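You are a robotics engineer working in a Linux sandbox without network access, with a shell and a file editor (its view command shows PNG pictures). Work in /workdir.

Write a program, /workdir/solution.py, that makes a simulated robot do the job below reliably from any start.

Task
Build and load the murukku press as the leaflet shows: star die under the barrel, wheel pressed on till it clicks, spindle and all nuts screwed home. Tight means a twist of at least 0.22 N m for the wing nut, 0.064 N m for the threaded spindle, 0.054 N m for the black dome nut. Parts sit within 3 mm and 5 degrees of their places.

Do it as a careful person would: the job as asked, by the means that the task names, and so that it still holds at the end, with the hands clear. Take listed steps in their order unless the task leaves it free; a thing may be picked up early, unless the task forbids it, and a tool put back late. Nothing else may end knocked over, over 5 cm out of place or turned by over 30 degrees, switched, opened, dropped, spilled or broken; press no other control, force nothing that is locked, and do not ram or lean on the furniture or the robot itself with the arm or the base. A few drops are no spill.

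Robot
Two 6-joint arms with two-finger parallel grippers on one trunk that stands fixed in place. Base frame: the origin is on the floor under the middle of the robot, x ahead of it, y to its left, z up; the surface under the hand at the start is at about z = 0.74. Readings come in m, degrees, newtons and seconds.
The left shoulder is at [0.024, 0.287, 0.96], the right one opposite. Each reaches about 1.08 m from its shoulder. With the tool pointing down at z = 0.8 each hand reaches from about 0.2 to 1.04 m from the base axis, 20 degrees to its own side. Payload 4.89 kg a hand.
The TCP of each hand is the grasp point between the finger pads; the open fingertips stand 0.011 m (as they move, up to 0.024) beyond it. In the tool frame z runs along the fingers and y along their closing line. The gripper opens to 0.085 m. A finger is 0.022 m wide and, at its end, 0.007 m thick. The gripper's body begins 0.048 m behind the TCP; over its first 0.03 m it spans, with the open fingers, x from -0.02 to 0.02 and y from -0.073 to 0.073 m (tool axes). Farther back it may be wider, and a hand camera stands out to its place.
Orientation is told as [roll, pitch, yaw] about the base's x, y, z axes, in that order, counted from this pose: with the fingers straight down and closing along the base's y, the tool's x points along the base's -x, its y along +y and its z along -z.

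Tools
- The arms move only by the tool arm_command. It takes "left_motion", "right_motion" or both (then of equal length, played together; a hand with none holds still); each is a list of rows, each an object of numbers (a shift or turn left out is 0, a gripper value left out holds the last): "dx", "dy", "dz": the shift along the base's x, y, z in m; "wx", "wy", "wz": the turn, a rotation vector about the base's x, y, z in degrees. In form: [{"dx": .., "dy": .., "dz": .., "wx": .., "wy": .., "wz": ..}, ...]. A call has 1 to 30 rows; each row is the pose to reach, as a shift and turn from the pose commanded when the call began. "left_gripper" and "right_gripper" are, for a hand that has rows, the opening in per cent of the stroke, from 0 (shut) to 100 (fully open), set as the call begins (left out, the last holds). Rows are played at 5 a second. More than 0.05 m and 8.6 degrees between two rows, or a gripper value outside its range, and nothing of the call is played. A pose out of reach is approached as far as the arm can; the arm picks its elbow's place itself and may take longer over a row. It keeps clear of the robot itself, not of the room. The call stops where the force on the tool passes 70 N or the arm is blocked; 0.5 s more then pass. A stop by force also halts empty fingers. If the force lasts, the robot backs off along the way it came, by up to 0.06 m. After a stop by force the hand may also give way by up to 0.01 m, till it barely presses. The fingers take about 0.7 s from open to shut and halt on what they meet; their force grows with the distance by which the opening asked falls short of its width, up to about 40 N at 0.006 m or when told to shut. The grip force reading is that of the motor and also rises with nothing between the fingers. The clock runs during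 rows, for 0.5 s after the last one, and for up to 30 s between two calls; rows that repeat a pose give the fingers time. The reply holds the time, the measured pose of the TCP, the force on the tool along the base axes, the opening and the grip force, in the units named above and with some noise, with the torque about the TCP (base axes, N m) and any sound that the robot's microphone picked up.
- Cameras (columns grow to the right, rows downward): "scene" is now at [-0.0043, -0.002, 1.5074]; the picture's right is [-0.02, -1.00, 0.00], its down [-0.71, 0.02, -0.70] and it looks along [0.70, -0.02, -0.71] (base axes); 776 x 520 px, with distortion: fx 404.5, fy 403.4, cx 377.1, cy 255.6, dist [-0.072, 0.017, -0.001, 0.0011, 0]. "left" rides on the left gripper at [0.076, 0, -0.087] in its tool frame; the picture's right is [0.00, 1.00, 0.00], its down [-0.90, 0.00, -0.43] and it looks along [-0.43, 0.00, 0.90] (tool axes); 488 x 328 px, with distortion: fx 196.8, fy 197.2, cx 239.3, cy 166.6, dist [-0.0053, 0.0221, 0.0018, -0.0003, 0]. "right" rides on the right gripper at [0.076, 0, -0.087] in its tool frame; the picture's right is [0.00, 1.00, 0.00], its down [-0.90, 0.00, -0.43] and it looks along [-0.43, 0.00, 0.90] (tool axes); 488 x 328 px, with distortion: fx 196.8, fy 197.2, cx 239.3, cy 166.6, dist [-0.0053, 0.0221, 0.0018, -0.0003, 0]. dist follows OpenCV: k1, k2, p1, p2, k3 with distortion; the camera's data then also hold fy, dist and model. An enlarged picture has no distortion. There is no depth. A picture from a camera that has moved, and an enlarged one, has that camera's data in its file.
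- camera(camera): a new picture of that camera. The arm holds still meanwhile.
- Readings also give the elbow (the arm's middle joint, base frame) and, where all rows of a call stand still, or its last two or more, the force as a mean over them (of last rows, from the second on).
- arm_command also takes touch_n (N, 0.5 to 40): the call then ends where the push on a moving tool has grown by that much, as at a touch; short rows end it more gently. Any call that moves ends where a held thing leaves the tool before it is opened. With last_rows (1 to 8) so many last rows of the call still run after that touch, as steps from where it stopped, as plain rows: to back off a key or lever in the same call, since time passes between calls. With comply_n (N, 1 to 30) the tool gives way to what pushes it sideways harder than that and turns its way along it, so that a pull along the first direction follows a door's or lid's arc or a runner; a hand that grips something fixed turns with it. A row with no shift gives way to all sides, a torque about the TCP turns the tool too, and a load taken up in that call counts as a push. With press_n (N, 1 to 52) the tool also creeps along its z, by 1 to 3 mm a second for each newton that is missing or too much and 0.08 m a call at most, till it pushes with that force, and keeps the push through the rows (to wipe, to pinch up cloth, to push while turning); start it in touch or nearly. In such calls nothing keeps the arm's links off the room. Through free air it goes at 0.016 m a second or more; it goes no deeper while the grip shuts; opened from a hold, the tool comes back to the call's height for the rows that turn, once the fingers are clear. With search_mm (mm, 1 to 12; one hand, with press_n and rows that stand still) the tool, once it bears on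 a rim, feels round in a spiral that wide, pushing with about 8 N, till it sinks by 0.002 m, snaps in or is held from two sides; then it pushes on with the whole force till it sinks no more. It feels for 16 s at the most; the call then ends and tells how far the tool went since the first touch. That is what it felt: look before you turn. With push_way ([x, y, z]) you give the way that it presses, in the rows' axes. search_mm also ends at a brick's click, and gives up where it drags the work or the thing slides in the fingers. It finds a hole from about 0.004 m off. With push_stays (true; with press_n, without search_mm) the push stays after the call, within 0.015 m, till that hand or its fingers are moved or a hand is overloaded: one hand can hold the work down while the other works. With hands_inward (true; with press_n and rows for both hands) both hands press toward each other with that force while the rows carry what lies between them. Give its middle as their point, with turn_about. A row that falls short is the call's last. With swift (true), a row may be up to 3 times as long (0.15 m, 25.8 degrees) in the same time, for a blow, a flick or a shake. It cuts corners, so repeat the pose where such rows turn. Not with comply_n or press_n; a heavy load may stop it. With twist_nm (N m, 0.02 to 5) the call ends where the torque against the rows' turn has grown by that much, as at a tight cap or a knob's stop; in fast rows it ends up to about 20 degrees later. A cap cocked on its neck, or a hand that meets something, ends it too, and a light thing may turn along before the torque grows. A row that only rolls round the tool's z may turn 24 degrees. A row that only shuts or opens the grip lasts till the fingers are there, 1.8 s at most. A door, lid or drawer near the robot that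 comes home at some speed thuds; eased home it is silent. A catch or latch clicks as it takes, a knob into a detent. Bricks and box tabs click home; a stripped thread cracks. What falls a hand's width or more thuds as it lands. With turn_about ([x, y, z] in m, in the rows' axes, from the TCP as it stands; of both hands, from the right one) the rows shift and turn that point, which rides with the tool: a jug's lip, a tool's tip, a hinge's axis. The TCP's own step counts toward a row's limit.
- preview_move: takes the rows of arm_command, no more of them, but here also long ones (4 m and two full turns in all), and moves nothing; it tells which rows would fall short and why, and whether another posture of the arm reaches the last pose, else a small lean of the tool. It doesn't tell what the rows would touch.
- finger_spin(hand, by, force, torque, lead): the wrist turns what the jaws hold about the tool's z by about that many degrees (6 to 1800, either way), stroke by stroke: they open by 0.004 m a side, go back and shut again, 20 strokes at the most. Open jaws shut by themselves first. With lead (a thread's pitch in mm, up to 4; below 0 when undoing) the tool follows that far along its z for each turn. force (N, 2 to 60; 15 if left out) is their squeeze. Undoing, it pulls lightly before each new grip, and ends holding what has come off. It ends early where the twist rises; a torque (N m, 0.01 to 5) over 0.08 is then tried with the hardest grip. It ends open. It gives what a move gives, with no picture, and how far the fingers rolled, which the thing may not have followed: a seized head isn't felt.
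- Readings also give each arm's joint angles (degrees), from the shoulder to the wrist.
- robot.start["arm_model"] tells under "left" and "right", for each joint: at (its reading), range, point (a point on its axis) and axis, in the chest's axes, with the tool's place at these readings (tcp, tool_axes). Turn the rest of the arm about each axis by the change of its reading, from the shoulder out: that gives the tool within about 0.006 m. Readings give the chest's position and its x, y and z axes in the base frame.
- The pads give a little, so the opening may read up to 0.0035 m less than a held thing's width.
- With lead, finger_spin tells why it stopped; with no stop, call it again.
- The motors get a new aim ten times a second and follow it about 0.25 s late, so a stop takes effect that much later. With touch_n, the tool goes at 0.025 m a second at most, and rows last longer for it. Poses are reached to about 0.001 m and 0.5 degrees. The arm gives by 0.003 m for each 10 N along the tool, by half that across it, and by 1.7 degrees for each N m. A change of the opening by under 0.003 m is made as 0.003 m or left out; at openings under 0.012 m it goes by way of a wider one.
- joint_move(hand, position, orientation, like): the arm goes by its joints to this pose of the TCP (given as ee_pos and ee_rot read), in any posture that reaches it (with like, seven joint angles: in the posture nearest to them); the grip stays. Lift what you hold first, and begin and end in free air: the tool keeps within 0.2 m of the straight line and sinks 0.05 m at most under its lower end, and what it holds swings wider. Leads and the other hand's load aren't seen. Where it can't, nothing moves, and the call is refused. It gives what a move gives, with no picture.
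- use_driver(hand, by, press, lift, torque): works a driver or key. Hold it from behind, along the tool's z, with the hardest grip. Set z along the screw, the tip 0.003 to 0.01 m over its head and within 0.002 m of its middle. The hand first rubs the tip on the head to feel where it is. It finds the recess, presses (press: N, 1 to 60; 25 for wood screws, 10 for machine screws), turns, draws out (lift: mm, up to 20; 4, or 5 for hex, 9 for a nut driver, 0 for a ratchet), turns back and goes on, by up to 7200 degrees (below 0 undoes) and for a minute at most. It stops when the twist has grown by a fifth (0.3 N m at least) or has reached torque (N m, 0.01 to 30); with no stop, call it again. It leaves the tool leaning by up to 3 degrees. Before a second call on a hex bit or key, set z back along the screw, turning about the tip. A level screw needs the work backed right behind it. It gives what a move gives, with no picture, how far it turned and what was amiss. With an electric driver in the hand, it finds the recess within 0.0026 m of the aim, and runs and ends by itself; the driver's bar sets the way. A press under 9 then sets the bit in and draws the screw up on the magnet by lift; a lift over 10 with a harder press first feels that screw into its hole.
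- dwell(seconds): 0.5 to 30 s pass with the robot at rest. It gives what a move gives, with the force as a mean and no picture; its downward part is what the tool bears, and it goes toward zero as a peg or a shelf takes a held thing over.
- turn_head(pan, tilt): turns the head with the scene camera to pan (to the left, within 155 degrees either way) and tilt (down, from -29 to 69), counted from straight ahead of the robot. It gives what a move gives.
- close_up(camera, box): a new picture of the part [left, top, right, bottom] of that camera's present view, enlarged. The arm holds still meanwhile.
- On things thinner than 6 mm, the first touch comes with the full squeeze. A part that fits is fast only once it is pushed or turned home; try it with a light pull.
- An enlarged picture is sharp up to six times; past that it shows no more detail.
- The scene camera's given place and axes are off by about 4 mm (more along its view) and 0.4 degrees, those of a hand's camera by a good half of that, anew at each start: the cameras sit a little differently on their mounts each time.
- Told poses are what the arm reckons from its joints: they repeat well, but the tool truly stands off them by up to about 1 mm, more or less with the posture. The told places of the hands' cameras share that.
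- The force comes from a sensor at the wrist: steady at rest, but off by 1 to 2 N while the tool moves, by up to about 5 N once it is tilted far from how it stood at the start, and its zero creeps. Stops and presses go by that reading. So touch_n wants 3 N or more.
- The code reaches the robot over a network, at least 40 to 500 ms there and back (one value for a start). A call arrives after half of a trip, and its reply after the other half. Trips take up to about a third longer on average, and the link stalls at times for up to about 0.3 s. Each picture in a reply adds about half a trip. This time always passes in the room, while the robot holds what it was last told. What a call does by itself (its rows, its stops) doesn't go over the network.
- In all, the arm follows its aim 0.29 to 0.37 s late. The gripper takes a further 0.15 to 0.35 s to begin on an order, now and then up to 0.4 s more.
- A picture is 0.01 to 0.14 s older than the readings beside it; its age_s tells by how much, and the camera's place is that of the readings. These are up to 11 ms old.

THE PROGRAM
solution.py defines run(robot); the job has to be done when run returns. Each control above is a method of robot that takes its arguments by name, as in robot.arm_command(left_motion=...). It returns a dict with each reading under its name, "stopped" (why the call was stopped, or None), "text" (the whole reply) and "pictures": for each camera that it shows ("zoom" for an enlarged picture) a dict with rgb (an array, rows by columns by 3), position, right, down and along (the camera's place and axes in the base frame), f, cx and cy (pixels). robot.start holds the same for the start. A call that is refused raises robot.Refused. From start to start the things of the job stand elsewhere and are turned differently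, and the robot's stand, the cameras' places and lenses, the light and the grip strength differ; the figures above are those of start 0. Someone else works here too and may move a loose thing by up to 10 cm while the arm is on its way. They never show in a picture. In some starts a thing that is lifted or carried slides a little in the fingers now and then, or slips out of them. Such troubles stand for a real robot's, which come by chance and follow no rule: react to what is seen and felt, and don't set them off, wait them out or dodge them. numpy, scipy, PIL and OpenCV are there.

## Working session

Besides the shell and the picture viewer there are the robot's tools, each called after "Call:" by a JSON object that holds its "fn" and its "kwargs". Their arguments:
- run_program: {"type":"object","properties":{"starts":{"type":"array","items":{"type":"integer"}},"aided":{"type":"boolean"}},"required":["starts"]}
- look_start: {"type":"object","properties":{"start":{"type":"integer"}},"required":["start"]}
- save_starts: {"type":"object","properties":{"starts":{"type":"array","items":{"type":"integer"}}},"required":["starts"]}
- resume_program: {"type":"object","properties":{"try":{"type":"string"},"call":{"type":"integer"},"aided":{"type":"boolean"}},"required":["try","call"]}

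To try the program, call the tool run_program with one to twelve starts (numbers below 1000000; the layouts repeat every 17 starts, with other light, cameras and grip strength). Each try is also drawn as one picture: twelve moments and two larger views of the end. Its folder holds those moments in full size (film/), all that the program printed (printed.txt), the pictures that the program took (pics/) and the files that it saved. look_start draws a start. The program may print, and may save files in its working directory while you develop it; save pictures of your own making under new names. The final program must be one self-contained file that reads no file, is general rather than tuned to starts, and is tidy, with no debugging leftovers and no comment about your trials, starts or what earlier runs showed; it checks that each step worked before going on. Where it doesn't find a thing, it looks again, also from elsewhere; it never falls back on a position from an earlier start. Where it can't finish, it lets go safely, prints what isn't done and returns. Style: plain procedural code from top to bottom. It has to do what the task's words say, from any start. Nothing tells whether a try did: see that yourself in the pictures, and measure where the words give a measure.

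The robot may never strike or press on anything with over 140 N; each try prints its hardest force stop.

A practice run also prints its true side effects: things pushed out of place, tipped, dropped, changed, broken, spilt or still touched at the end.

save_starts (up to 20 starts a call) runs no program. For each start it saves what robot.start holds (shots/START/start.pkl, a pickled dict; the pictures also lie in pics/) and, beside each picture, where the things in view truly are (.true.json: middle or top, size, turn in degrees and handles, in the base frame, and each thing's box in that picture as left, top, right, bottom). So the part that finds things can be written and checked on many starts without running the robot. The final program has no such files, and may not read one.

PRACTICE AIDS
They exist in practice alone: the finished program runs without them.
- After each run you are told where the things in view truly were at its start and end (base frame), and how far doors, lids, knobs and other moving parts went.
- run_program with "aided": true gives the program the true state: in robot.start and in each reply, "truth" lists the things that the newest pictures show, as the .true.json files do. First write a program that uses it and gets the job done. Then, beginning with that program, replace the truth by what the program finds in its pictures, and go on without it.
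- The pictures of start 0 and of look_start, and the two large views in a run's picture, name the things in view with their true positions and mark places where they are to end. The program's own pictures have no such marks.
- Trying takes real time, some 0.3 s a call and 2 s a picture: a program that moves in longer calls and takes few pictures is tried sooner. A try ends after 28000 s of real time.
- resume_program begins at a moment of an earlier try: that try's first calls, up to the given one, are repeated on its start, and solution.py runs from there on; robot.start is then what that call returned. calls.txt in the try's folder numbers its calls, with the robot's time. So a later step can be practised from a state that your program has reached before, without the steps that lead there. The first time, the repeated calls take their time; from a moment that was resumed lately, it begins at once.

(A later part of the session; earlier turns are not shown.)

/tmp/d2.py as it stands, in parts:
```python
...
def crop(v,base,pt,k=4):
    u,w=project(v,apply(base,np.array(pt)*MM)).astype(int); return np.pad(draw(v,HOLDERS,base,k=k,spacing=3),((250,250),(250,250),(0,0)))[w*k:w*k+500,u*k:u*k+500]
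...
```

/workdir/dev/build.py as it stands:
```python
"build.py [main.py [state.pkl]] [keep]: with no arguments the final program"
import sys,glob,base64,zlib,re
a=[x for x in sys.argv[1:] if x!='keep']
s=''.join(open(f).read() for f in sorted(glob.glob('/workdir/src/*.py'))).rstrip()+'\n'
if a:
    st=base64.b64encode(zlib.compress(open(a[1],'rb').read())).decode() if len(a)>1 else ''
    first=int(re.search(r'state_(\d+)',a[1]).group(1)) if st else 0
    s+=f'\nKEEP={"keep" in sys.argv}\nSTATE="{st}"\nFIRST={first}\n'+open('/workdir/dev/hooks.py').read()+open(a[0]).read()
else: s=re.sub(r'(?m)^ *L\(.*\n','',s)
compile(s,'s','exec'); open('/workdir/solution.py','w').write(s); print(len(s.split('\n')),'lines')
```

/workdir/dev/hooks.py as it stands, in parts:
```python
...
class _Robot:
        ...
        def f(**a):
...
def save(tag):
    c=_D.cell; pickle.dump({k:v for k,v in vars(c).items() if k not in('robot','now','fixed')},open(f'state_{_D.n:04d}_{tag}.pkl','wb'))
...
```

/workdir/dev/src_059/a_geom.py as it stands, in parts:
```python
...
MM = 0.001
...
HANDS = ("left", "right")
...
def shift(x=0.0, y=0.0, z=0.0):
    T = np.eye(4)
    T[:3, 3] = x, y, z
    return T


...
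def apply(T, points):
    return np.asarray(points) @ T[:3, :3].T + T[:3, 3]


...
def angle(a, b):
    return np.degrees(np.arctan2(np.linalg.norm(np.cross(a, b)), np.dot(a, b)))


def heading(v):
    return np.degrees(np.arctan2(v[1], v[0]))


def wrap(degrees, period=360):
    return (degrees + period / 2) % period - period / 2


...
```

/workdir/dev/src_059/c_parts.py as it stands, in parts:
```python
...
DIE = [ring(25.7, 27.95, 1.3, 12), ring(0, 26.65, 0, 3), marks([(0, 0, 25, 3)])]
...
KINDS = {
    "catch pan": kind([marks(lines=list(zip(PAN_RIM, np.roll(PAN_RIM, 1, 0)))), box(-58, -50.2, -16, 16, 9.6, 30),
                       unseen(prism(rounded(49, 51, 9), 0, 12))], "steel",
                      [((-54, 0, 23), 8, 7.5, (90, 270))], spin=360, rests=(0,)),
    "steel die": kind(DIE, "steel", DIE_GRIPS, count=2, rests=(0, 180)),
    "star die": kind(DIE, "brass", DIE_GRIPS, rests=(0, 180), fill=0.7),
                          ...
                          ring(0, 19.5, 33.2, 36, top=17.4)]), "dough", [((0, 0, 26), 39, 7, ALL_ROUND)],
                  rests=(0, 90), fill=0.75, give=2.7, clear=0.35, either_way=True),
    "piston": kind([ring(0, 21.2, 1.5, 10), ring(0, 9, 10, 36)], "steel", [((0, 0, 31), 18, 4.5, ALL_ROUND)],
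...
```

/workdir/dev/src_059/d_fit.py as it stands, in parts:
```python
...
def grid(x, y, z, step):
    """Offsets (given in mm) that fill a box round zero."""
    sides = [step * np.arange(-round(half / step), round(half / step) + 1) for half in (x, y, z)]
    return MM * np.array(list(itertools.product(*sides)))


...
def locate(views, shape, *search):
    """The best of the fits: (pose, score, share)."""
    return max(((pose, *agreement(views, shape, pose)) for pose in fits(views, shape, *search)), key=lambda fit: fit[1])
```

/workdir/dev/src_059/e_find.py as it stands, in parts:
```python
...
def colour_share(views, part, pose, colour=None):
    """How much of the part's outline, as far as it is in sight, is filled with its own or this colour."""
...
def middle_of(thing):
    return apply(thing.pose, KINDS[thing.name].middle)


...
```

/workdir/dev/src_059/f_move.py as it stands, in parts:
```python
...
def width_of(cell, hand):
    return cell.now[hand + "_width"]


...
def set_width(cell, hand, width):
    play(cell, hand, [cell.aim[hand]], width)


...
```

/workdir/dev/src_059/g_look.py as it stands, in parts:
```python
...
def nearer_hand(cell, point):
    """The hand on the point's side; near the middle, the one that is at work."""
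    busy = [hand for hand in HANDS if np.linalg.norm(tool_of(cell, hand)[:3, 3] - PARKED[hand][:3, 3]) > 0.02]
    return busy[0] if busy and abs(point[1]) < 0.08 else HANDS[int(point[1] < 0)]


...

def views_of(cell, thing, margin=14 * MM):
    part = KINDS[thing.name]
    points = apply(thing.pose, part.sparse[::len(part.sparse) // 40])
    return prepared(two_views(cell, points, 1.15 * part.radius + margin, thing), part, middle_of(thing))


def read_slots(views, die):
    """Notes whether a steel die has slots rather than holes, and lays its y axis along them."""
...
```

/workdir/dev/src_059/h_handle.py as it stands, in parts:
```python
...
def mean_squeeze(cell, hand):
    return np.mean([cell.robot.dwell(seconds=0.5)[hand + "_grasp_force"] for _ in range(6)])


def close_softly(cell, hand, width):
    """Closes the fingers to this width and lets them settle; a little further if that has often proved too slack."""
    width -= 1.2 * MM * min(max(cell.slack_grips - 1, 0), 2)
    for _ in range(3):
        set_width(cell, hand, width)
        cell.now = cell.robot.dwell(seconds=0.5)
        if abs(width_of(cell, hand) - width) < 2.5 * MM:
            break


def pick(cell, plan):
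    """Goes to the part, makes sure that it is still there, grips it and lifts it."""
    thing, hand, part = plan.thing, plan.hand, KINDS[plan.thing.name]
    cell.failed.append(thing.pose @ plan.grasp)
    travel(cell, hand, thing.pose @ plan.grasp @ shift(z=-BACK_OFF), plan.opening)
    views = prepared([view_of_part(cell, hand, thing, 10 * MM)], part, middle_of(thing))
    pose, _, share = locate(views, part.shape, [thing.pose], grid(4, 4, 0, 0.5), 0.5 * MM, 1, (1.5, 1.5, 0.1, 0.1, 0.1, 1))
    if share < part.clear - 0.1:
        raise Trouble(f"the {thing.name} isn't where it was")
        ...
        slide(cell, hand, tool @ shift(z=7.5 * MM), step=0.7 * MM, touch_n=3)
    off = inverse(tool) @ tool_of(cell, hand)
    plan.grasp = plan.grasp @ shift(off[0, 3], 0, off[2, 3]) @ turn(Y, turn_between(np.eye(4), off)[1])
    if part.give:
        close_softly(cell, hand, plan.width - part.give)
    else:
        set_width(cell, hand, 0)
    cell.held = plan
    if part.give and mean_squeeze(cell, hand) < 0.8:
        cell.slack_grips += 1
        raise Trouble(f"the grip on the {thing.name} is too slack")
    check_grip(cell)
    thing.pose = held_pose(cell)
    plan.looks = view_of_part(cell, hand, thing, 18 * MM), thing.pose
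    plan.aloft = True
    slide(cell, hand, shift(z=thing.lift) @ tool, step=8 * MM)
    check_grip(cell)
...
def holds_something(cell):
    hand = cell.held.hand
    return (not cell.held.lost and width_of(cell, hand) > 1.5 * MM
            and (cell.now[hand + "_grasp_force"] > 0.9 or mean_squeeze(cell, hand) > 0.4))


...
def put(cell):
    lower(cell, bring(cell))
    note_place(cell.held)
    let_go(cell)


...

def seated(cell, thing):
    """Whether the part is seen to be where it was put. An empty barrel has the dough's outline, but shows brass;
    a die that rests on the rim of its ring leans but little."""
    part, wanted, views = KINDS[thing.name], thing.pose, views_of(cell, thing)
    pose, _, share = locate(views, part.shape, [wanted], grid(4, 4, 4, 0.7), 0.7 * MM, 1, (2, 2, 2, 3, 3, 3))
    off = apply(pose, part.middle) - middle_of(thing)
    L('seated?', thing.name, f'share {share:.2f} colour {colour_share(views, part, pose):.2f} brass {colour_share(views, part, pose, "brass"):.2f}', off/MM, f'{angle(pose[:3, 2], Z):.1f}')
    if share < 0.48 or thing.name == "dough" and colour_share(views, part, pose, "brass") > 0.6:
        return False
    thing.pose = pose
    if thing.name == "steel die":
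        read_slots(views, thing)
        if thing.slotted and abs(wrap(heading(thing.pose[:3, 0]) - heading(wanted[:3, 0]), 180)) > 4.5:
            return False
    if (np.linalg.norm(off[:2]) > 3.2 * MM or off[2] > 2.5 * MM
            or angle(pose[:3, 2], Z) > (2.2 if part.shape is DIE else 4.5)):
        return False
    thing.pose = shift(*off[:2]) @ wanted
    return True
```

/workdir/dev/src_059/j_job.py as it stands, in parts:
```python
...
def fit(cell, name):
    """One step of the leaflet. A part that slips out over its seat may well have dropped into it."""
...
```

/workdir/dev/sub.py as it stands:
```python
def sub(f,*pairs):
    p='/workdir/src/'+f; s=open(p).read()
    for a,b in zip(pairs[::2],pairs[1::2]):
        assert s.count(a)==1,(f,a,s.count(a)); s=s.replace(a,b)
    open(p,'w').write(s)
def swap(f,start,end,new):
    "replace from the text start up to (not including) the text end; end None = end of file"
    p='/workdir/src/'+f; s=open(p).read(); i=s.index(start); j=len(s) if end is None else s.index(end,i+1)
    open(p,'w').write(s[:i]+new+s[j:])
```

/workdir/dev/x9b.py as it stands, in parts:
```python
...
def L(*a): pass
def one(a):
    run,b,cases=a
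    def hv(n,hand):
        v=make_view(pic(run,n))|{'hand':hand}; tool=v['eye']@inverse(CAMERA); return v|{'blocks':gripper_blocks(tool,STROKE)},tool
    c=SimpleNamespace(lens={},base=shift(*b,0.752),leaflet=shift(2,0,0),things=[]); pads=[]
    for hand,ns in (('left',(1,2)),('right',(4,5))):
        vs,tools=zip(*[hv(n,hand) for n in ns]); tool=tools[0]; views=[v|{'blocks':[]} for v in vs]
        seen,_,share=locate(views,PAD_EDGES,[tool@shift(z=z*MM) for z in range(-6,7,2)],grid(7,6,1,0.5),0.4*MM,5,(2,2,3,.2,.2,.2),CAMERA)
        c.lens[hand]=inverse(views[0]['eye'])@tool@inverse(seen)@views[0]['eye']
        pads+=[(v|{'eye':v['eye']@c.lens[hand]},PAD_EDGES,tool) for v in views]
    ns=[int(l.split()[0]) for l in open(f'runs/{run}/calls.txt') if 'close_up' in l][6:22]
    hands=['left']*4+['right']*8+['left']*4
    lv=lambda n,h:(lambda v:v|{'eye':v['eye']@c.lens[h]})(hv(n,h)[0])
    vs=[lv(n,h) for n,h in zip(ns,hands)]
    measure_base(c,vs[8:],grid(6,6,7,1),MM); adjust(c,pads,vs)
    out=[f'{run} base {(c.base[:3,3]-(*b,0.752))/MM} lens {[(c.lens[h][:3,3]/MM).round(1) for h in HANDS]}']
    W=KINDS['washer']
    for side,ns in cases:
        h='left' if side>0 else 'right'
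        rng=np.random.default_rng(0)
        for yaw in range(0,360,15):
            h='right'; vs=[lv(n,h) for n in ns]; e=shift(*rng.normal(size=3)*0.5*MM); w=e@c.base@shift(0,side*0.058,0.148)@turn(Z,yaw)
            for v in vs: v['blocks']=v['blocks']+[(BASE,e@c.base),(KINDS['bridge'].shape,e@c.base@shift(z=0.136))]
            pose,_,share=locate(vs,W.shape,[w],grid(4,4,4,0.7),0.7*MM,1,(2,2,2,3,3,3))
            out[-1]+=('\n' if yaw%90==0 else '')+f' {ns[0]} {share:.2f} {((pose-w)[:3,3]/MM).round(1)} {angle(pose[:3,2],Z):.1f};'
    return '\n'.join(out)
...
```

```bash
cd /workdir && python3 - <<'E'
exec(open('/workdir/dev/sub.py').read())
swap('h_handle.py','def close_softly','def pick(','''def close_softly(cell, hand, width):
    """Closes the fingers to this width, a little further if that has proved too slack. They overshoot
    on a long stroke, so the strokes grow shorter."""
    width -= 0.6 * MM * min(cell.slack_grips, 3)
    for opening in (width + 10.4 * MM, width + 3.6 * MM):
        if opening < width_of(cell, hand) - 3 * MM:
            set_width(cell, hand, opening)
    set_width(cell, hand, width)
    cell.now = cell.robot.dwell(seconds=0.5)


''')
sub('h_handle.py','mean_squeeze(cell, hand) < 0.8:','mean_squeeze(cell, hand) < 0.55:','mean_squeeze(cell, hand) > 0.4))','mean_squeeze(cell, hand) > 0.3))')
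sub('c_parts.py','give=2.7','give=2.4')
swap('h_handle.py','def seated(',None,'''def sight_in_place(cell, thing):
    """The pose of a part that has just been put, with the views that show it; None if neither hand's camera does."""
    part, first = KINDS[thing.name], nearer_hand(cell, middle_of(thing))
    for hand in sorted(HANDS, key=lambda hand: hand != first):
        if views := views_of(cell, thing, hand=hand):
            pose, _, share = max((locate(views, part.shape, [thing.pose], grid(4, 4, rise, 0.7), 0.7 * MM, 1,
                                         (2, 2, 2, 3, 3, 3)) for rise in (0, 4)), key=lambda fit: fit[1])
            L('seated?', thing.name, f'share {share:.2f} colour {colour_share(views, part, pose):.2f} brass {colour_share(views, part, pose, "brass"):.2f}', (apply(pose, part.middle) - middle_of(thing))/MM, f'{angle(pose[:3, 2], Z):.1f}')
            if share > part.clear + 0.03:
                return pose, views
    return None


def seated(cell, thing):
    """Whether the part is seen to be where it was put. An empty barrel has the dough's outline, but shows brass;
    a die that rests on the rim of its ring leans but little."""
    part, wanted, seen = KINDS[thing.name], thing.pose, sight_in_place(cell, thing)
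    if not seen:
        return False
    pose, views = seen
    if thing.name == "dough":
        return colour_share(views, part, pose, "brass") < 0.5
    off, thing.pose = apply(pose, part.middle) - middle_of(thing), pose
    if thing.name == "steel die":
        read_slots(views, thing)
        if thing.slotted and abs(wrap(heading(thing.pose[:3, 0]) - heading(wanted[:3, 0]), 180)) > 4.5:
            return False
    if (np.linalg.norm(off[:2]) > 3.2 * MM or off[2] > 2.5 * MM
            or angle(pose[:3, 2], Z) > (2.2 if part.shape is DIE else 4.5)):
        return False
    thing.pose = shift(*off[:2]) @ wanted
    return True
''')
sub('g_look.py','def views_of(cell, thing, margin=14 * MM):','def views_of(cell, thing, margin=14 * MM, hand=None):','1.15 * part.radius + margin, thing), part','1.15 * part.radius + margin, thing, hand), part')
s=open('dev/x9b.py').read().replace("pose,_,share=locate(vs,W.shape,[w],grid(4,4,4,0.7),0.7*MM,1,(2,2,2,3,3,3))","pose,_,share=max((locate(vs,W.shape,[w],grid(4,4,r,0.7),0.7*MM,1,(2,2,2,3,3,3)) for r in (0,4)),key=lambda f:f[1])")
open('dev/x9c.py','w').write(s)
E
grep -n "def prepared" -A14 src/e_find.py; grep -n "def middle_of" -A3 src/*.py; time python3 dev/x9c.py
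```

```text
66:def prepared(views, part, point):
67-    """A soft part may be a little out of shape, so it is seen coarsely. Shiny ridges are smoothed over,
68-    so that only the outline of a ridged part is left."""
69-    if part.give:
70-        return [shrunk(view, min(pixel_size(view, point) / (0.6 * MM), 1)) for view in views]
71-    if not part.ridged:
72-        return views
73-    return [view | {"tone": cv2.GaussianBlur(cv2.morphologyEx(view["tone"], cv2.MORPH_CLOSE, disc(view, point, 5 * MM)),
74-                                             (0, 0), 1)} for view in views]
75-
76-
77-def on_board(cell, points, border=0.0):
78-    flat = apply(inverse(cell.base), points)[..., :2]
79-    return np.all((flat > BOARD_LOW + border) & (flat < BOARD_HIGH - border), -1)
80-
src/e_find.py:184:def middle_of(thing):
src/e_find.py-185-    return apply(thing.pose, KINDS[thing.name].middle)
src/e_find.py-186-
src/e_find.py-187-
059_start74 base [ 0.314   0.8279 -0.0619] lens [array([ 1. ,  1. , -0.6]), array([ 0.6, -1.2,  1.9])]
 329 0.69 [ 0.2  1.  -0.5] 0.9; 329 0.67 [ 0.3  1.1 -0.3] 0.9; 329 0.69 [-0.4  0.6 -0.1] 2.2; 329 0.67 [ 1.   1.2 -0.3] 1.0; 329 0.67 [1.7 1.1 0.4] 2.5; 329 0.66 [ 0.7  1.2 -0. ] 0.9;
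 329 0.67 [ 0.   0.4 -0.1] 1.2; 329 0.67 [-0.4  1.3 -0.4] 1.0; 329 0.67 [-0.1  0.8  0.2] 0.9; 329 0.65 [ 0.7  1.2 -0.1] 1.4; 329 0.67 [ 0.8  1.  -0.1] 1.2; 329 0.68 [ 0.1  0.8 -0.4] 0.9;
 329 0.74 [ 0.7  1.  -0.7] 0.8; 329 0.72 [-0.4  1.5 -1. ] 0.5; 329 0.67 [-0.5  0.6 -0.3] 1.5; 329 0.75 [ 0.5  0.2 -1.4] 1.1; 329 0.67 [-0.6  0.2 -0.4] 0.8; 329 0.67 [ 0.9  0.9 -0.4] 0.9;
 329 0.67 [ 1.   0.7 -0.3] 1.1; 329 0.60 [0.1 1.7 0.1] 0.9; 329 0.74 [ 0.5  1.5 -1.3] 1.4; 329 0.70 [ 0.5  0.9 -0.3] 2.3; 329 0.70 [-0.5  0.2 -0.5] 1.0; 329 0.73 [ 1.3  1.  -0.7] 2.2;
059_start71 base [-0.3748 -0.2678  0.2768] lens [array([-1. , -0.2,  0.2]), array([-2.2, -0.5,  1.8])]
 335 0.78 [-0.2 -0.4 -1.3] 1.4; 335 0.76 [-0.2 -0.3 -1.1] 1.1; 335 0.72 [-0.9 -1.  -0.7] 2.0; 335 0.77 [ 0.5 -0.2 -1. ] 1.4; 335 0.75 [ 1.2 -0.4 -0.9] 0.5; 335 0.70 [ 0.1 -0.3 -0.6] 1.2;
 335 0.78 [-0.3 -1.  -1. ] 1.3; 335 0.78 [-0.8 -0.2 -1.1] 1.3; 335 0.70 [-0.8 -0.6 -0.3] 1.3; 335 0.75 [ 0.3 -0.3 -1. ] 0.9; 335 0.69 [ 0.2 -0.5 -0.5] 1.6; 335 0.77 [-0.3 -0.7 -1.6] 1.2;
 335 0.78 [ 0.3 -0.5 -1.6] 1.5; 335 0.73 [-1.   0.  -1.4] 1.3; 335 0.77 [-0.8 -0.9 -1.1] 1.4; 335 0.79 [ 0.1 -1.3 -2.1] 1.5; 335 0.78 [-1.  -1.2 -1.3] 1.4; 335 0.77 [ 0.5 -0.5 -1.3] 1.2;
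 335 0.78 [ 0.6 -0.7 -1.3] 1.5; 335 0.69 [-0.7 -0.  -0.3] 1.3; 335 0.77 [ 0.1  0.1 -1.9] 1.4; 335 0.69 [-0.1 -0.8 -0.5] 1.5; 335 0.77 [-0.9 -1.2 -1.3] 1.3; 335 0.77 [ 1.1 -0.6 -1.6] 1.7;
 314 0.80 [ 0.6 -0.6 -1.1] 1.7; 314 0.73 [ 0.4 -0.3 -0.7] 2.1; 314 0.70 [-0.1 -1.1 -0.4] 2.1; 314 0.70 [ 1.  -0.4 -0.6] 1.9; 314 0.70 [ 1.6 -0.6 -0.2] 2.7; 314 0.69 [ 0.9 -0.3 -0.5] 1.7;
 314 0.68 [ 0.2 -1.3 -0.3] 0.7; 314 0.75 [-0.3 -0.3 -0.8] 2.6; 314 0.69 [ 0.  -0.7 -0.2] 1.7; 314 0.71 [ 1.  -0.3 -0.7] 1.6; 314 0.68 [ 0.9 -0.6 -0.2] 0.4; 314 0.69 [ 0.1 -0.8 -0.6] 0.8;
 314 0.74 [ 0.8 -0.6 -0.8] 1.2; 314 0.79 [ 0.  -0.1 -2.1] 0.9; 314 0.68 [-0.3 -1.1 -0.4] 0.2; 314 0.81 [ 0.8 -1.4 -1.8] 1.6; 314 0.67 [-0.5 -1.4 -0.4] 0.3; 314 0.67 [ 1.  -0.8 -0.5] 0.4;
 314 0.80 [ 1.3 -0.9 -1.1] 1.6; 314 0.69 [ 0.1 -0.1 -0.3] 1.6; 314 0.79 [ 0.9 -0.1 -1.7] 1.6; 314 0.71 [ 0.8 -0.8 -0.6] 2.0; 314 0.67 [-0.4 -1.4 -0.5] 0.2; 314 0.79 [ 1.8 -0.7 -1.2] 1.8;
real	0m9.455s
user	0m14.699s
sys	0m0.300s
```

```bash
cd /workdir && python3 dev/build.py && cp solution.py dev/final_061.py && rm -rf dev/src_061 && cp -r src dev/src_061 && grep -n "L(" solution.py | head; awk 'length>125' solution.py | wc -l; python3 -m pyflakes solution.py 2>&1 | head
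```

```text
2088 lines
0
python3.13: No module named pyflakes
```

Call:
{"fn": "run_program", "kwargs": {"starts": [103,101,88,91]}}

```text
start 103: the program ran to its end; ended at 1804 s after 696 calls; force stops 0; side effects: none; picture: runs/061_start103/film.png
truly, at the start (base frame, m): catch pan middle [0.688, 0.488, 0.766], turned -94.0 degrees; brass star die middle [0.653, 0.02, 0.758], turned -73.0 degrees; spare steel die middle [0.749, 0.275, 0.758], turned 8.0 degrees; spare steel die middle [0.719, -0.393, 0.754], turned 90.0 degrees; brass barrel middle [0.928, 0.533, 0.764], turned 173.0 degrees; dough log middle [0.758, 0.112, 0.77], turned -177.0 degrees; piston middle [0.666, 0.195, 0.77], turned 13.0 degrees; green bridge bar middle [0.815, 0.345, 0.773], turned -90.0 degrees; pillar sleeve middle [0.915, -0.16, 0.794], turned -90.0 degrees; thick washer middle [0.835, -0.16, 0.763], turned -90.0 degrees; pillar sleeve middle [0.915, -0.215, 0.794], turned -90.0 degrees; thick washer middle [0.835, -0.215, 0.763], turned -90.0 degrees; wing nut middle [0.904, -0.261, 0.76], turned -22.0 degrees; wing nut middle [0.687, -0.138, 0.76], turned -161.0 degrees; threaded spindle middle [0.819, -0.271, 0.763], turned -38.0 degrees; red hand wheel middle [0.829, -0.388, 0.759], turned 167.0 degrees
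truly, at the end (base frame, m): catch pan middle [0.851, 0.05, 0.775], turned -90.0 degrees; brass star die middle [0.855, 0.05, 0.81], turned -73.0 degrees; spare steel die middle [0.855, 0.165, 0.766], turned 90.0 degrees; spare steel die middle [0.855, -0.066, 0.766], turned 136.0 degrees; brass barrel middle [0.856, 0.049, 0.838], turned -111.0 degrees; dough log middle [0.856, 0.049, 0.825], turned -179.0 degrees; piston middle [0.856, 0.049, 0.861], turned 13.0 degrees; green bridge bar middle [0.855, 0.05, 0.899], turned -90.0 degrees; pillar sleeve middle [0.854, 0.108, 0.846], turned -93.0 degrees; pillar sleeve middle [0.854, -0.008, 0.846], turned -88.0 degrees; thick washer middle [0.855, -0.009, 0.901], turned -106.0 degrees; wing nut middle [0.854, -0.009, 0.912], turned 149.0 degrees; wing nut middle [0.854, 0.107, 0.912], turned -78.0 degrees; threaded spindle middle [0.855, 0.05, 0.928], turned -114.0 degrees; red hand wheel middle [0.855, 0.05, 0.961], turned -119.0 degrees; black dome nut middle [0.855, 0.05, 0.979], turned 75.0 degrees
The press is built and loaded.

start 101: the program ran to its end; ended at 1859 s after 746 calls; force stops 0; side effects: none; picture: runs/061_start101/film.png
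truly, at the start (base frame, m): catch pan middle [0.653, 0.391, 0.767], turned -174.0 degrees; brass star die middle [0.699, 0.031, 0.758], turned -85.0 degrees; spare steel die middle [0.674, 0.199, 0.758], turned 71.0 degrees; spare steel die middle [0.972, -0.391, 0.756], turned 66.0 degrees; brass barrel middle [0.903, 0.291, 0.783], turned -61.0 degrees; dough log middle [0.904, 0.429, 0.77], turned 170.0 degrees; piston middle [0.822, 0.418, 0.77], turned 58.0 degrees; green bridge bar middle [0.815, 0.295, 0.773], turned -90.0 degrees; pillar sleeve middle [0.915, -0.21, 0.794], turned -90.0 degrees; thick washer middle [0.835, -0.21, 0.763], turned -90.0 degrees; pillar sleeve middle [0.915, -0.265, 0.794], turned -90.0 degrees; thick washer middle [0.835, -0.265, 0.763], turned -90.0 degrees; wing nut middle [0.961, -0.05, 0.76], turned -172.0 degrees; wing nut middle [0.638, -0.268, 0.76], turned -89.0 degrees; threaded spindle middle [0.717, -0.423, 0.758], turned -1.0 degrees; red hand wheel middle [0.734, -0.283, 0.761], turned -33.0 degrees
truly, at the end (base frame, m): catch pan middle [0.851, -0.001, 0.775], turned -90.0 degrees; brass star die middle [0.855, -0.001, 0.81], turned -86.0 degrees; spare steel die middle [0.855, 0.115, 0.766], turned 91.0 degrees; spare steel die middle [0.854, -0.116, 0.766], turned 59.0 degrees; brass barrel middle [0.855, -0.001, 0.838], turned -35.0 degrees; piston middle [0.855, 0.0, 0.861], turned 55.0 degrees; green bridge bar middle [0.854, -0.001, 0.899], turned -90.0 degrees; pillar sleeve middle [0.855, 0.058, 0.846], turned -94.0 degrees; thick washer middle [0.854, 0.057, 0.901], turned -95.0 degrees; pillar sleeve middle [0.854, -0.059, 0.846], turned -92.0 degrees; wing nut middle [0.855, -0.059, 0.912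], turned 152.0 degrees; wing nut middle [0.855, 0.057, 0.912], turned 124.0 degrees; threaded spindle middle [0.854, -0.001, 0.928], turned -146.0 degrees; red hand wheel middle [0.854, -0.001, 0.961], turned -29.0 degrees; black dome nut middle [0.854, -0.001, 0.979], turned 127.0 degrees
Trouble: the catch pan isn't where it was.
Trouble: the steel die has slid in the fingers.
Trouble: the arm was stopped on its way (stopped in row 4 (left hand): the held thing left the tool; the commanded pose is now the measured one).
Trouble: the barrel has slid in the fingers.
The press is built and loaded.

start 88: the program ran to its end; ended at 1537 s after 658 calls; force stops 0; side effects: none; picture: runs/061_start88/film.png
truly, at the start (base frame, m): catch pan middle [0.588, 0.35, 0.767], turned 178.0 degrees; brass star die middle [0.549, 0.2, 0.758], turned 57.0 degrees; spare steel die middle [0.595, 0.036, 0.758], turned -178.0 degrees; spare steel die middle [0.639, -0.097, 0.758], turned -49.0 degrees; brass barrel middle [0.805, 0.37, 0.783], turned -90.0 degrees; dough log middle [0.778, 0.473, 0.759], turned 4.0 degrees; piston middle [0.809, 0.288, 0.77], turned -165.0 degrees; green bridge bar middle [0.715, 0.295, 0.773], turned -90.0 degrees; pillar sleeve middle [0.815, -0.21, 0.794], turned -90.0 degrees; thick washer middle [0.735, -0.21, 0.763], turned -90.0 degrees; pillar sleeve middle [0.815, -0.265, 0.794], turned -90.0 degrees; thick washer middle [0.735, -0.265, 0.763], turned -90.0 degrees; wing nut middle [0.85, -0.262, 0.76], turned 125.0 degrees; wing nut middle [0.776, -0.442, 0.749], turned -68.0 degrees; threaded spindle middle [0.715, -0.337, 0.763], turned -50.0 degrees; red hand wheel middle [0.65, -0.435, 0.76], turned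 7.0 degrees
truly, at the end (base frame, m): catch pan middle [0.751, -0.001, 0.775], turned -91.0 degrees; brass star die middle [0.754, 0.0, 0.81], turned 56.0 degrees; spare steel die middle [0.756, 0.116, 0.766], turned -90.0 degrees; spare steel die middle [0.755, -0.115, 0.766], turned -47.0 degrees; brass barrel middle [0.754, 0.0, 0.838], turned -92.0 degrees; dough log middle [0.754, 0.002, 0.825], turned -79.0 degrees; piston middle [0.754, 0.0, 0.861], turned -164.0 degrees; green bridge bar middle [0.755, 0.001, 0.899], turned -90.0 degrees; pillar sleeve middle [0.755, 0.059, 0.846], turned -88.0 degrees; thick washer middle [0.756, 0.058, 0.901], turned -90.0 degrees; pillar sleeve middle [0.755, -0.058, 0.846], turned -84.0 degrees; thick washer middle [0.755, -0.057, 0.901], turned -88.0 degrees; wing nut middle [0.755, -0.058, 0.912], turned -71.0 degrees; wing nut middle [0.755, 0.058, 0.912], turned 112.0 degrees; threaded spindle middle [0.755, 0.001, 0.928], turned -111.0 degrees; red hand wheel middle [0.755, 0.001, 0.961], turned 14.0 degrees
Trouble: the barrel isn't where it was.
Trouble: the washer has slid in the fingers.
The press is built and loaded.

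start 91: the program ran to its end; ended at 1797 s after 638 calls; force stops 0; side effects: none; picture: runs/061_start91/film.png
truly, at the start (base frame, m): catch pan middle [0.714, 0.34, 0.767], turned 113.0 degrees; brass star die middle [0.946, 0.16, 0.758], turned 89.0 degrees; spare steel die middle [0.651, -0.05, 0.758], turned -137.0 degrees; spare steel die middle [0.706, -0.478, 0.758], turned -96.0 degrees; brass barrel middle [0.938, 0.376, 0.783], turned 34.0 degrees; dough log middle [0.877, 0.259, 0.77], turned 89.0 degrees; piston middle [0.873, 0.152, 0.77], turned -7.0 degrees; green bridge bar middle [0.815, 0.245, 0.773], turned -90.0 degrees; pillar sleeve middle [0.915, -0.26, 0.794], turned -90.0 degrees; thick washer middle [0.835, -0.26, 0.763], turned -90.0 degrees; pillar sleeve middle [0.915, -0.315, 0.794], turned -90.0 degrees; thick washer middle [0.835, -0.315, 0.763], turned -90.0 degrees; wing nut middle [0.749, -0.006, 0.76], turned -43.0 degrees; wing nut middle [0.69, -0.17, 0.76], turned 172.0 degrees; threaded spindle middle [0.949, -0.459, 0.763], turned 101.0 degrees; red hand wheel middle [0.694, -0.36, 0.761], turned -100.0 degrees
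truly, at the end (base frame, m): catch pan middle [0.851, -0.05, 0.775], turned -90.0 degrees; brass star die middle [0.854, -0.051, 0.81], turned 58.0 degrees; spare steel die middle [0.854, 0.065, 0.766], turned -91.0 degrees; spare steel die middle [0.855, -0.167, 0.766], turned -93.0 degrees; brass barrel middle [0.855, -0.051, 0.838], turned 35.0 degrees; dough log middle [0.855, -0.052, 0.825], turned 95.0 degrees; piston middle [0.855, -0.051, 0.861], turned -10.0 degrees; green bridge bar middle [0.855, -0.051, 0.899], turned -90.0 degrees; pillar sleeve middle [0.855, 0.007, 0.846], turned -87.0 degrees; thick washer middle [0.855, 0.008, 0.901], turned -97.0 degrees; pillar sleeve middle [0.855, -0.109, 0.846], turned -90.0 degrees; thick washer middle [0.854, -0.108, 0.901], turned -94.0 degrees; wing nut middle [0.855, -0.109, 0.912], turned 147.0 degrees; wing nut middle [0.855, 0.007, 0.912], turned -65.0 degrees; threaded spindle middle [0.855, -0.051, 0.928], turned -156.0 degrees; red hand wheel middle [0.855, -0.051, 0.961], turned -105.0 degrees
Trouble: the piston isn't where it was.
The press is built and loaded.
```

```bash
cd /workdir && ls runs/061_start88 runs/061_start88/film && python3 - <<'E'
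from PIL import Image
for s in (103,101,88,91):
    im=Image.open(f'runs/061_start{s}/film.png'); print(im.size)
E
```

```text
runs/061_start88:
calls.txt
film
film.png
pics
printed.txt
solution.py

runs/061_start88/film:
00_0s.png
01_26s.png
02_96s.png
03_148s.png
04_222s.png
05_323s.png
06_522s.png
07_753s.png
08_983s.png
09_1152s.png
10_1347s.png
11_1537s.png
(1280, 1000)
(1280, 1000)
(1280, 1000)
(1280, 1000)
```

View /workdir/runs/061_start88/film.png

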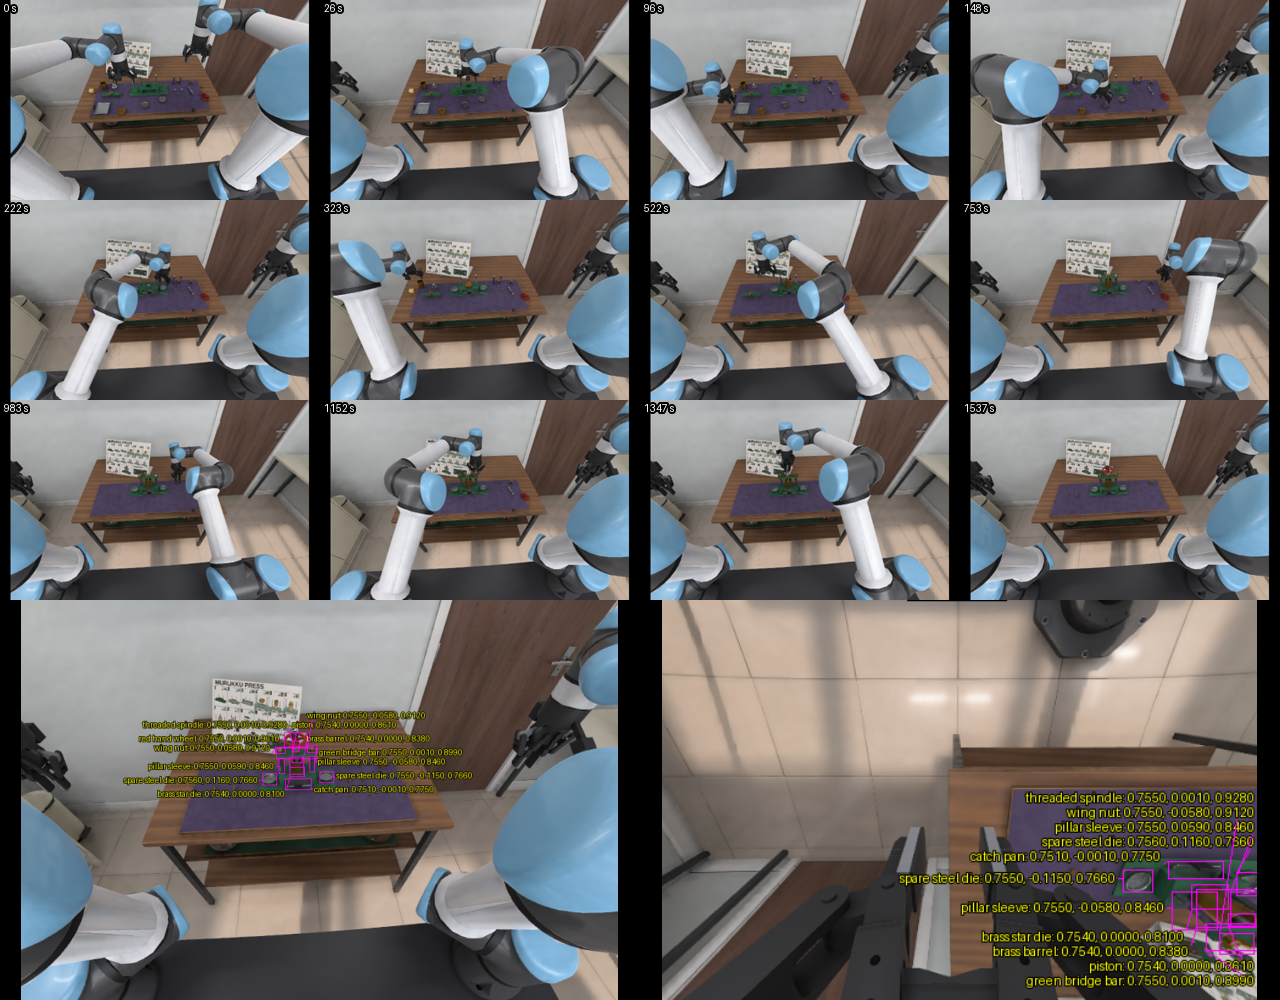

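```bash
cd /workdir && cat dev/pk.py; cat > dev/ends.py <<'E'
import sys,glob,re
from PIL import Image,ImageDraw
runs=sys.argv[1:]; W,H=300,200
m=Image.new('RGB',(W*5,H*len(runs)))
for r,run in enumerate(runs):
    ps=sorted(glob.glob(f'runs/{run}/pics/*zoom*.png'),key=lambda p:int(re.search(r'/(\d+)_',p.split('pics')[1]).group(1)))
    last=sorted(glob.glob(f'runs/{run}/film/*.png'))[-1]
    im=Image.open(last).convert('RGB'); w,h=im.size
    tiles=[Image.open(p).convert('RGB') for p in ps[-4:]]+[im.crop((int(w*.33),int(h*.22),int(w*.67),int(h*.56)))]
    for c,t in enumerate(tiles): m.paste(t.resize((W,H),Image.LANCZOS),(c*W,r*H))
    ImageDraw.Draw(m).text((2,r*H+2),run,fill='yellow')
m.save('v/ends.png')
E
ls runs/061_start88/pics | tail -5; python3 dev/ends.py 061_start103 061_start101 061_start88 061_start91; cat src/i_screw.py
```

```text
import sys
exec(open('/workdir/dev/pairs.py').read().split('def pairs')[0])
sys.path.insert(0,'/workdir/dev'); from mont import mont
run=sys.argv[1]; ns=list(map(int,sys.argv[2:]))
mont([pic(run,n)['rgb'] for n in ns],ns,cols=4,size=(440,295))
678_zoom.png
681_zoom.json
681_zoom.png
685_zoom.json
685_zoom.png
# ---------------------------------------------------------------- screwing and pressing

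def thread(pitch, torque, opening, winged=False, turns=6):
    """A thread of this pitch (mm), to be done up till the twist has grown by torque;
    between strokes the fingers open to opening (mm)."""
    return SimpleNamespace(pitch=pitch * MM, length=turns * pitch * MM, degrees=360 * turns, torque=torque,
                           opening=opening * MM, winged=winged)


def free_turn(plan, way):
    """How far the arm can turn the part from its goal, anticlockwise for way 1 and clockwise for -1."""
    goal = shift(*plan.place.way_in[-1]) @ plan.goal
    blocked = (a for a in range(5, 360, 5) if joints_for(plan.hand, goal @ turn(Z, way * a) @ plan.grasp) is None)
    return max(next(blocked, 360) - 10, 0)


def stroke(cell, screw, end, width=None, step=22, pause=0, **options):
    """Turns the hand about the screw's axis till it stands at end (degrees clockwise). With the fingers
    shut it follows the thread down, and the turn is counted. Gives the reason for a stop."""
    plan, idle = cell.held, bool(width)
    step = step if angle(plan.grasp[:3, 2], -Z) < 1 else min(step, 8)

    def tool_at(degrees):
        turned = screw.turned + (0 if idle else degrees - screw.at)
        return screw.axis @ turn(Z, -degrees) @ shift(z=-min(screw.pitch * turned / 360, screw.length)) @ plan.grasp

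    poses = [tool_at(degrees) for degrees in np.linspace(screw.at, end, int(abs(end - screw.at) / step) + 2)]
    stop = follow(cell, plan.hand, [cell.aim[plan.hand]] * (width is not None) + poses + poses[-1:] * pause,
                  width, **options)
    tool = tool_of(cell, plan.hand)
    reached = wrap(heading(tool_at(0)[:3, 1]) - heading(tool[:3, 1]) - 170) + 170
    if idle and stop:
        raise Trouble(f"the hand was stopped while turning back ({stop})")
    if not idle:
        if not holds_something(cell):
            raise Trouble(f"the fingers don't hold the {plan.thing.name}")
        screw.axis = shift(*0.5 * (tool - tool_at(reached))[:2, 3]) @ screw.axis
        screw.turned += reached - screw.at
        L('stroke', f'{reached:.0f} {screw.turned:.0f}', rel(tool @ inverse(plan.grasp)), stop and stop[:20], cell.now[plan.hand+'_torque'])
    screw.at = reached
    return stop


def has_taken(cell):
    """A light pull tells whether the thread holds the part."""
    hand = cell.held.hand
    slack, pulls = tool_of(cell, hand), []
    for rise in (0.8, 3.3):
        play(cell, hand, [shift(z=rise * MM) @ slack] * 4)
        pulls.append(-cell.now[hand + "_force"][2])
    L('pull', pulls)
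    play(cell, hand, [slack] * 2)
    return pulls[1] - pulls[0] > 2.5


def start_thread(cell):
    """Sets the held part on its thread and turns it under a light push till the thread takes it."""
    plan = cell.held
    plan.goal = plan.goal @ turn(Z, free_turn(plan, 1))
    for _ in range(3):
        goal = bring(cell)
        lower(cell, goal)
        axis = moved_to(goal, (*held_pose(cell)[:2, 3], goal[2, 3]))
        screw = SimpleNamespace(**vars(plan.place.thread), axis=axis, at=0, turned=0)
        stroke(cell, screw, min(free_turn(plan, -1), 180), step=8, twist_nm=0.25, press_n=5, push_way=[0, 0, -1])
        if has_taken(cell):
            return screw
        stroke(cell, screw, 0)
        slide(cell, plan.hand, shift(*plan.place.way_in[-1]) @ goal @ plan.grasp, step=5 * MM)
    raise Trouble(f"the thread doesn't take the {plan.thing.name}")


def take_anew(cell, screw):
    """Lets go of a part that stands in its thread and takes it again, if the arm can do so more upright."""
    thing = cell.held.thing
    plan = plan_move(cell, thing, [seat(screw.axis, [0], way_in=[(0, 0, 0)], thread=screw, back_off=SHORT_BACK_OFF)])
    if plan and angle(plan.grasp[:3, 2], -Z) < angle(cell.held.grasp[:3, 2], -Z) - 4:
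        let_go(cell)
        plan.goal = screw.axis = screw.axis @ turn(Z, free_turn(plan, 1))
        tool = screw.axis @ shift(z=-screw.pitch * screw.turned / 360) @ plan.grasp
        travel(cell, plan.hand, tool @ shift(z=-SHORT_BACK_OFF), screw.opening)
        slide(cell, plan.hand, tool, step=5 * MM)
        cell.held, screw.at = plan, 0


def twist_at(cell, screw, end, width=None):
    """Turns the hand to end and reads the twist there."""
    stroke(cell, screw, end, width, step=22 if width else 10, pause=3)
    return cell.now[cell.held.hand + "_torque"] @ screw.axis[:3, 2]


def turn_home(cell, screw):
    """Turns the part in quick strokes till it is nearly home, then step by step till the twist is well over the one
    that is wanted. On a round part the pads slide before the twist gets too great."""
    span, near = free_turn(cell.held, -1), screw.degrees - 30
    lap, guard = (180, {"twist_nm": 0.2}) if screw.winged else (span, {})
    while screw.turned < near - 5:
        if screw.at > lap - 2:
            stroke(cell, screw, screw.at - lap, screw.opening)
        if stroke(cell, screw, min(lap, screw.at + near - screw.turned), 0, **guard):
            break
    while screw.turned < screw.degrees + 720:
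        zero, twists = twist_at(cell, screw, screw.at % 180 if screw.winged else 0, screw.opening), [0, 0]
        set_width(cell, cell.held.hand, 0)
        while screw.at < span - 20:
            step = 20 if not screw.winged else 10 if twists[-1] < 0.07 else 4
            twists.append(twist_at(cell, screw, screw.at + step) - zero)
            L('twist', f'{screw.turned:.0f} {twists[-1]:.2f}')
            if (twists[-1] if screw.winged else np.median(twists[-3:])) > screw.torque:
                if screw.turned < screw.degrees - 270:
                    raise Trouble(f"the {cell.held.thing.name} has stuck before it is home")
                return
    raise Trouble(f"the {cell.held.thing.name} doesn't get tight")


def screw_in(cell):
    thing, screw = cell.held.thing, start_thread(cell)
    thing.pose, thing.lift, cell.held.aloft = screw.axis, 0, False
    try:
        if not screw.winged:
            take_anew(cell, screw)
        turn_home(cell, screw)
    except Trouble as trouble:
        raise DeadEnd(trouble)
    thing.pose = screw.axis @ turn(Z, -screw.at) @ shift(z=-screw.length)
    let_go(cell)


def clicked(cell):
    return "snap" in cell.heard or "click" in cell.heard


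def press_on(cell, plan):
    """The fingertips press on the wheel's hub, astride the spindle's end, till it clicks."""
    hand, gap, tool = plan.hand, 13 * MM, moved_to(plan.goal @ plan.grasp, (0, 0, 0))
    tips = apply(tool, np.concatenate([apply(frame, FINGER_POINTS) for frame in finger_frames(gap)]))
    lowest = tips[tips[:, 2] < tips[:, 2].min() + 0.5 * MM].mean(0)
    tool = moved_to(tool, apply(plan.thing.pose, (0, 0, 18 * MM)) - lowest)
    slide(cell, hand, shift(z=15 * MM) @ tool, width=gap)
    cell.heard = ""
    slide(cell, hand, shift(z=-3 * MM) @ tool, step=3 * MM, touch_n=4)
    for force in (22, 30, 38):
        if not clicked(cell):
            play(cell, hand, [cell.aim[hand]] * 8, press_n=force, push_way=[0, 0, -1])
    slide(cell, hand, shift(z=20 * MM) @ tool)
    if not clicked(cell):
        raise Trouble("the wheel doesn't click")
```

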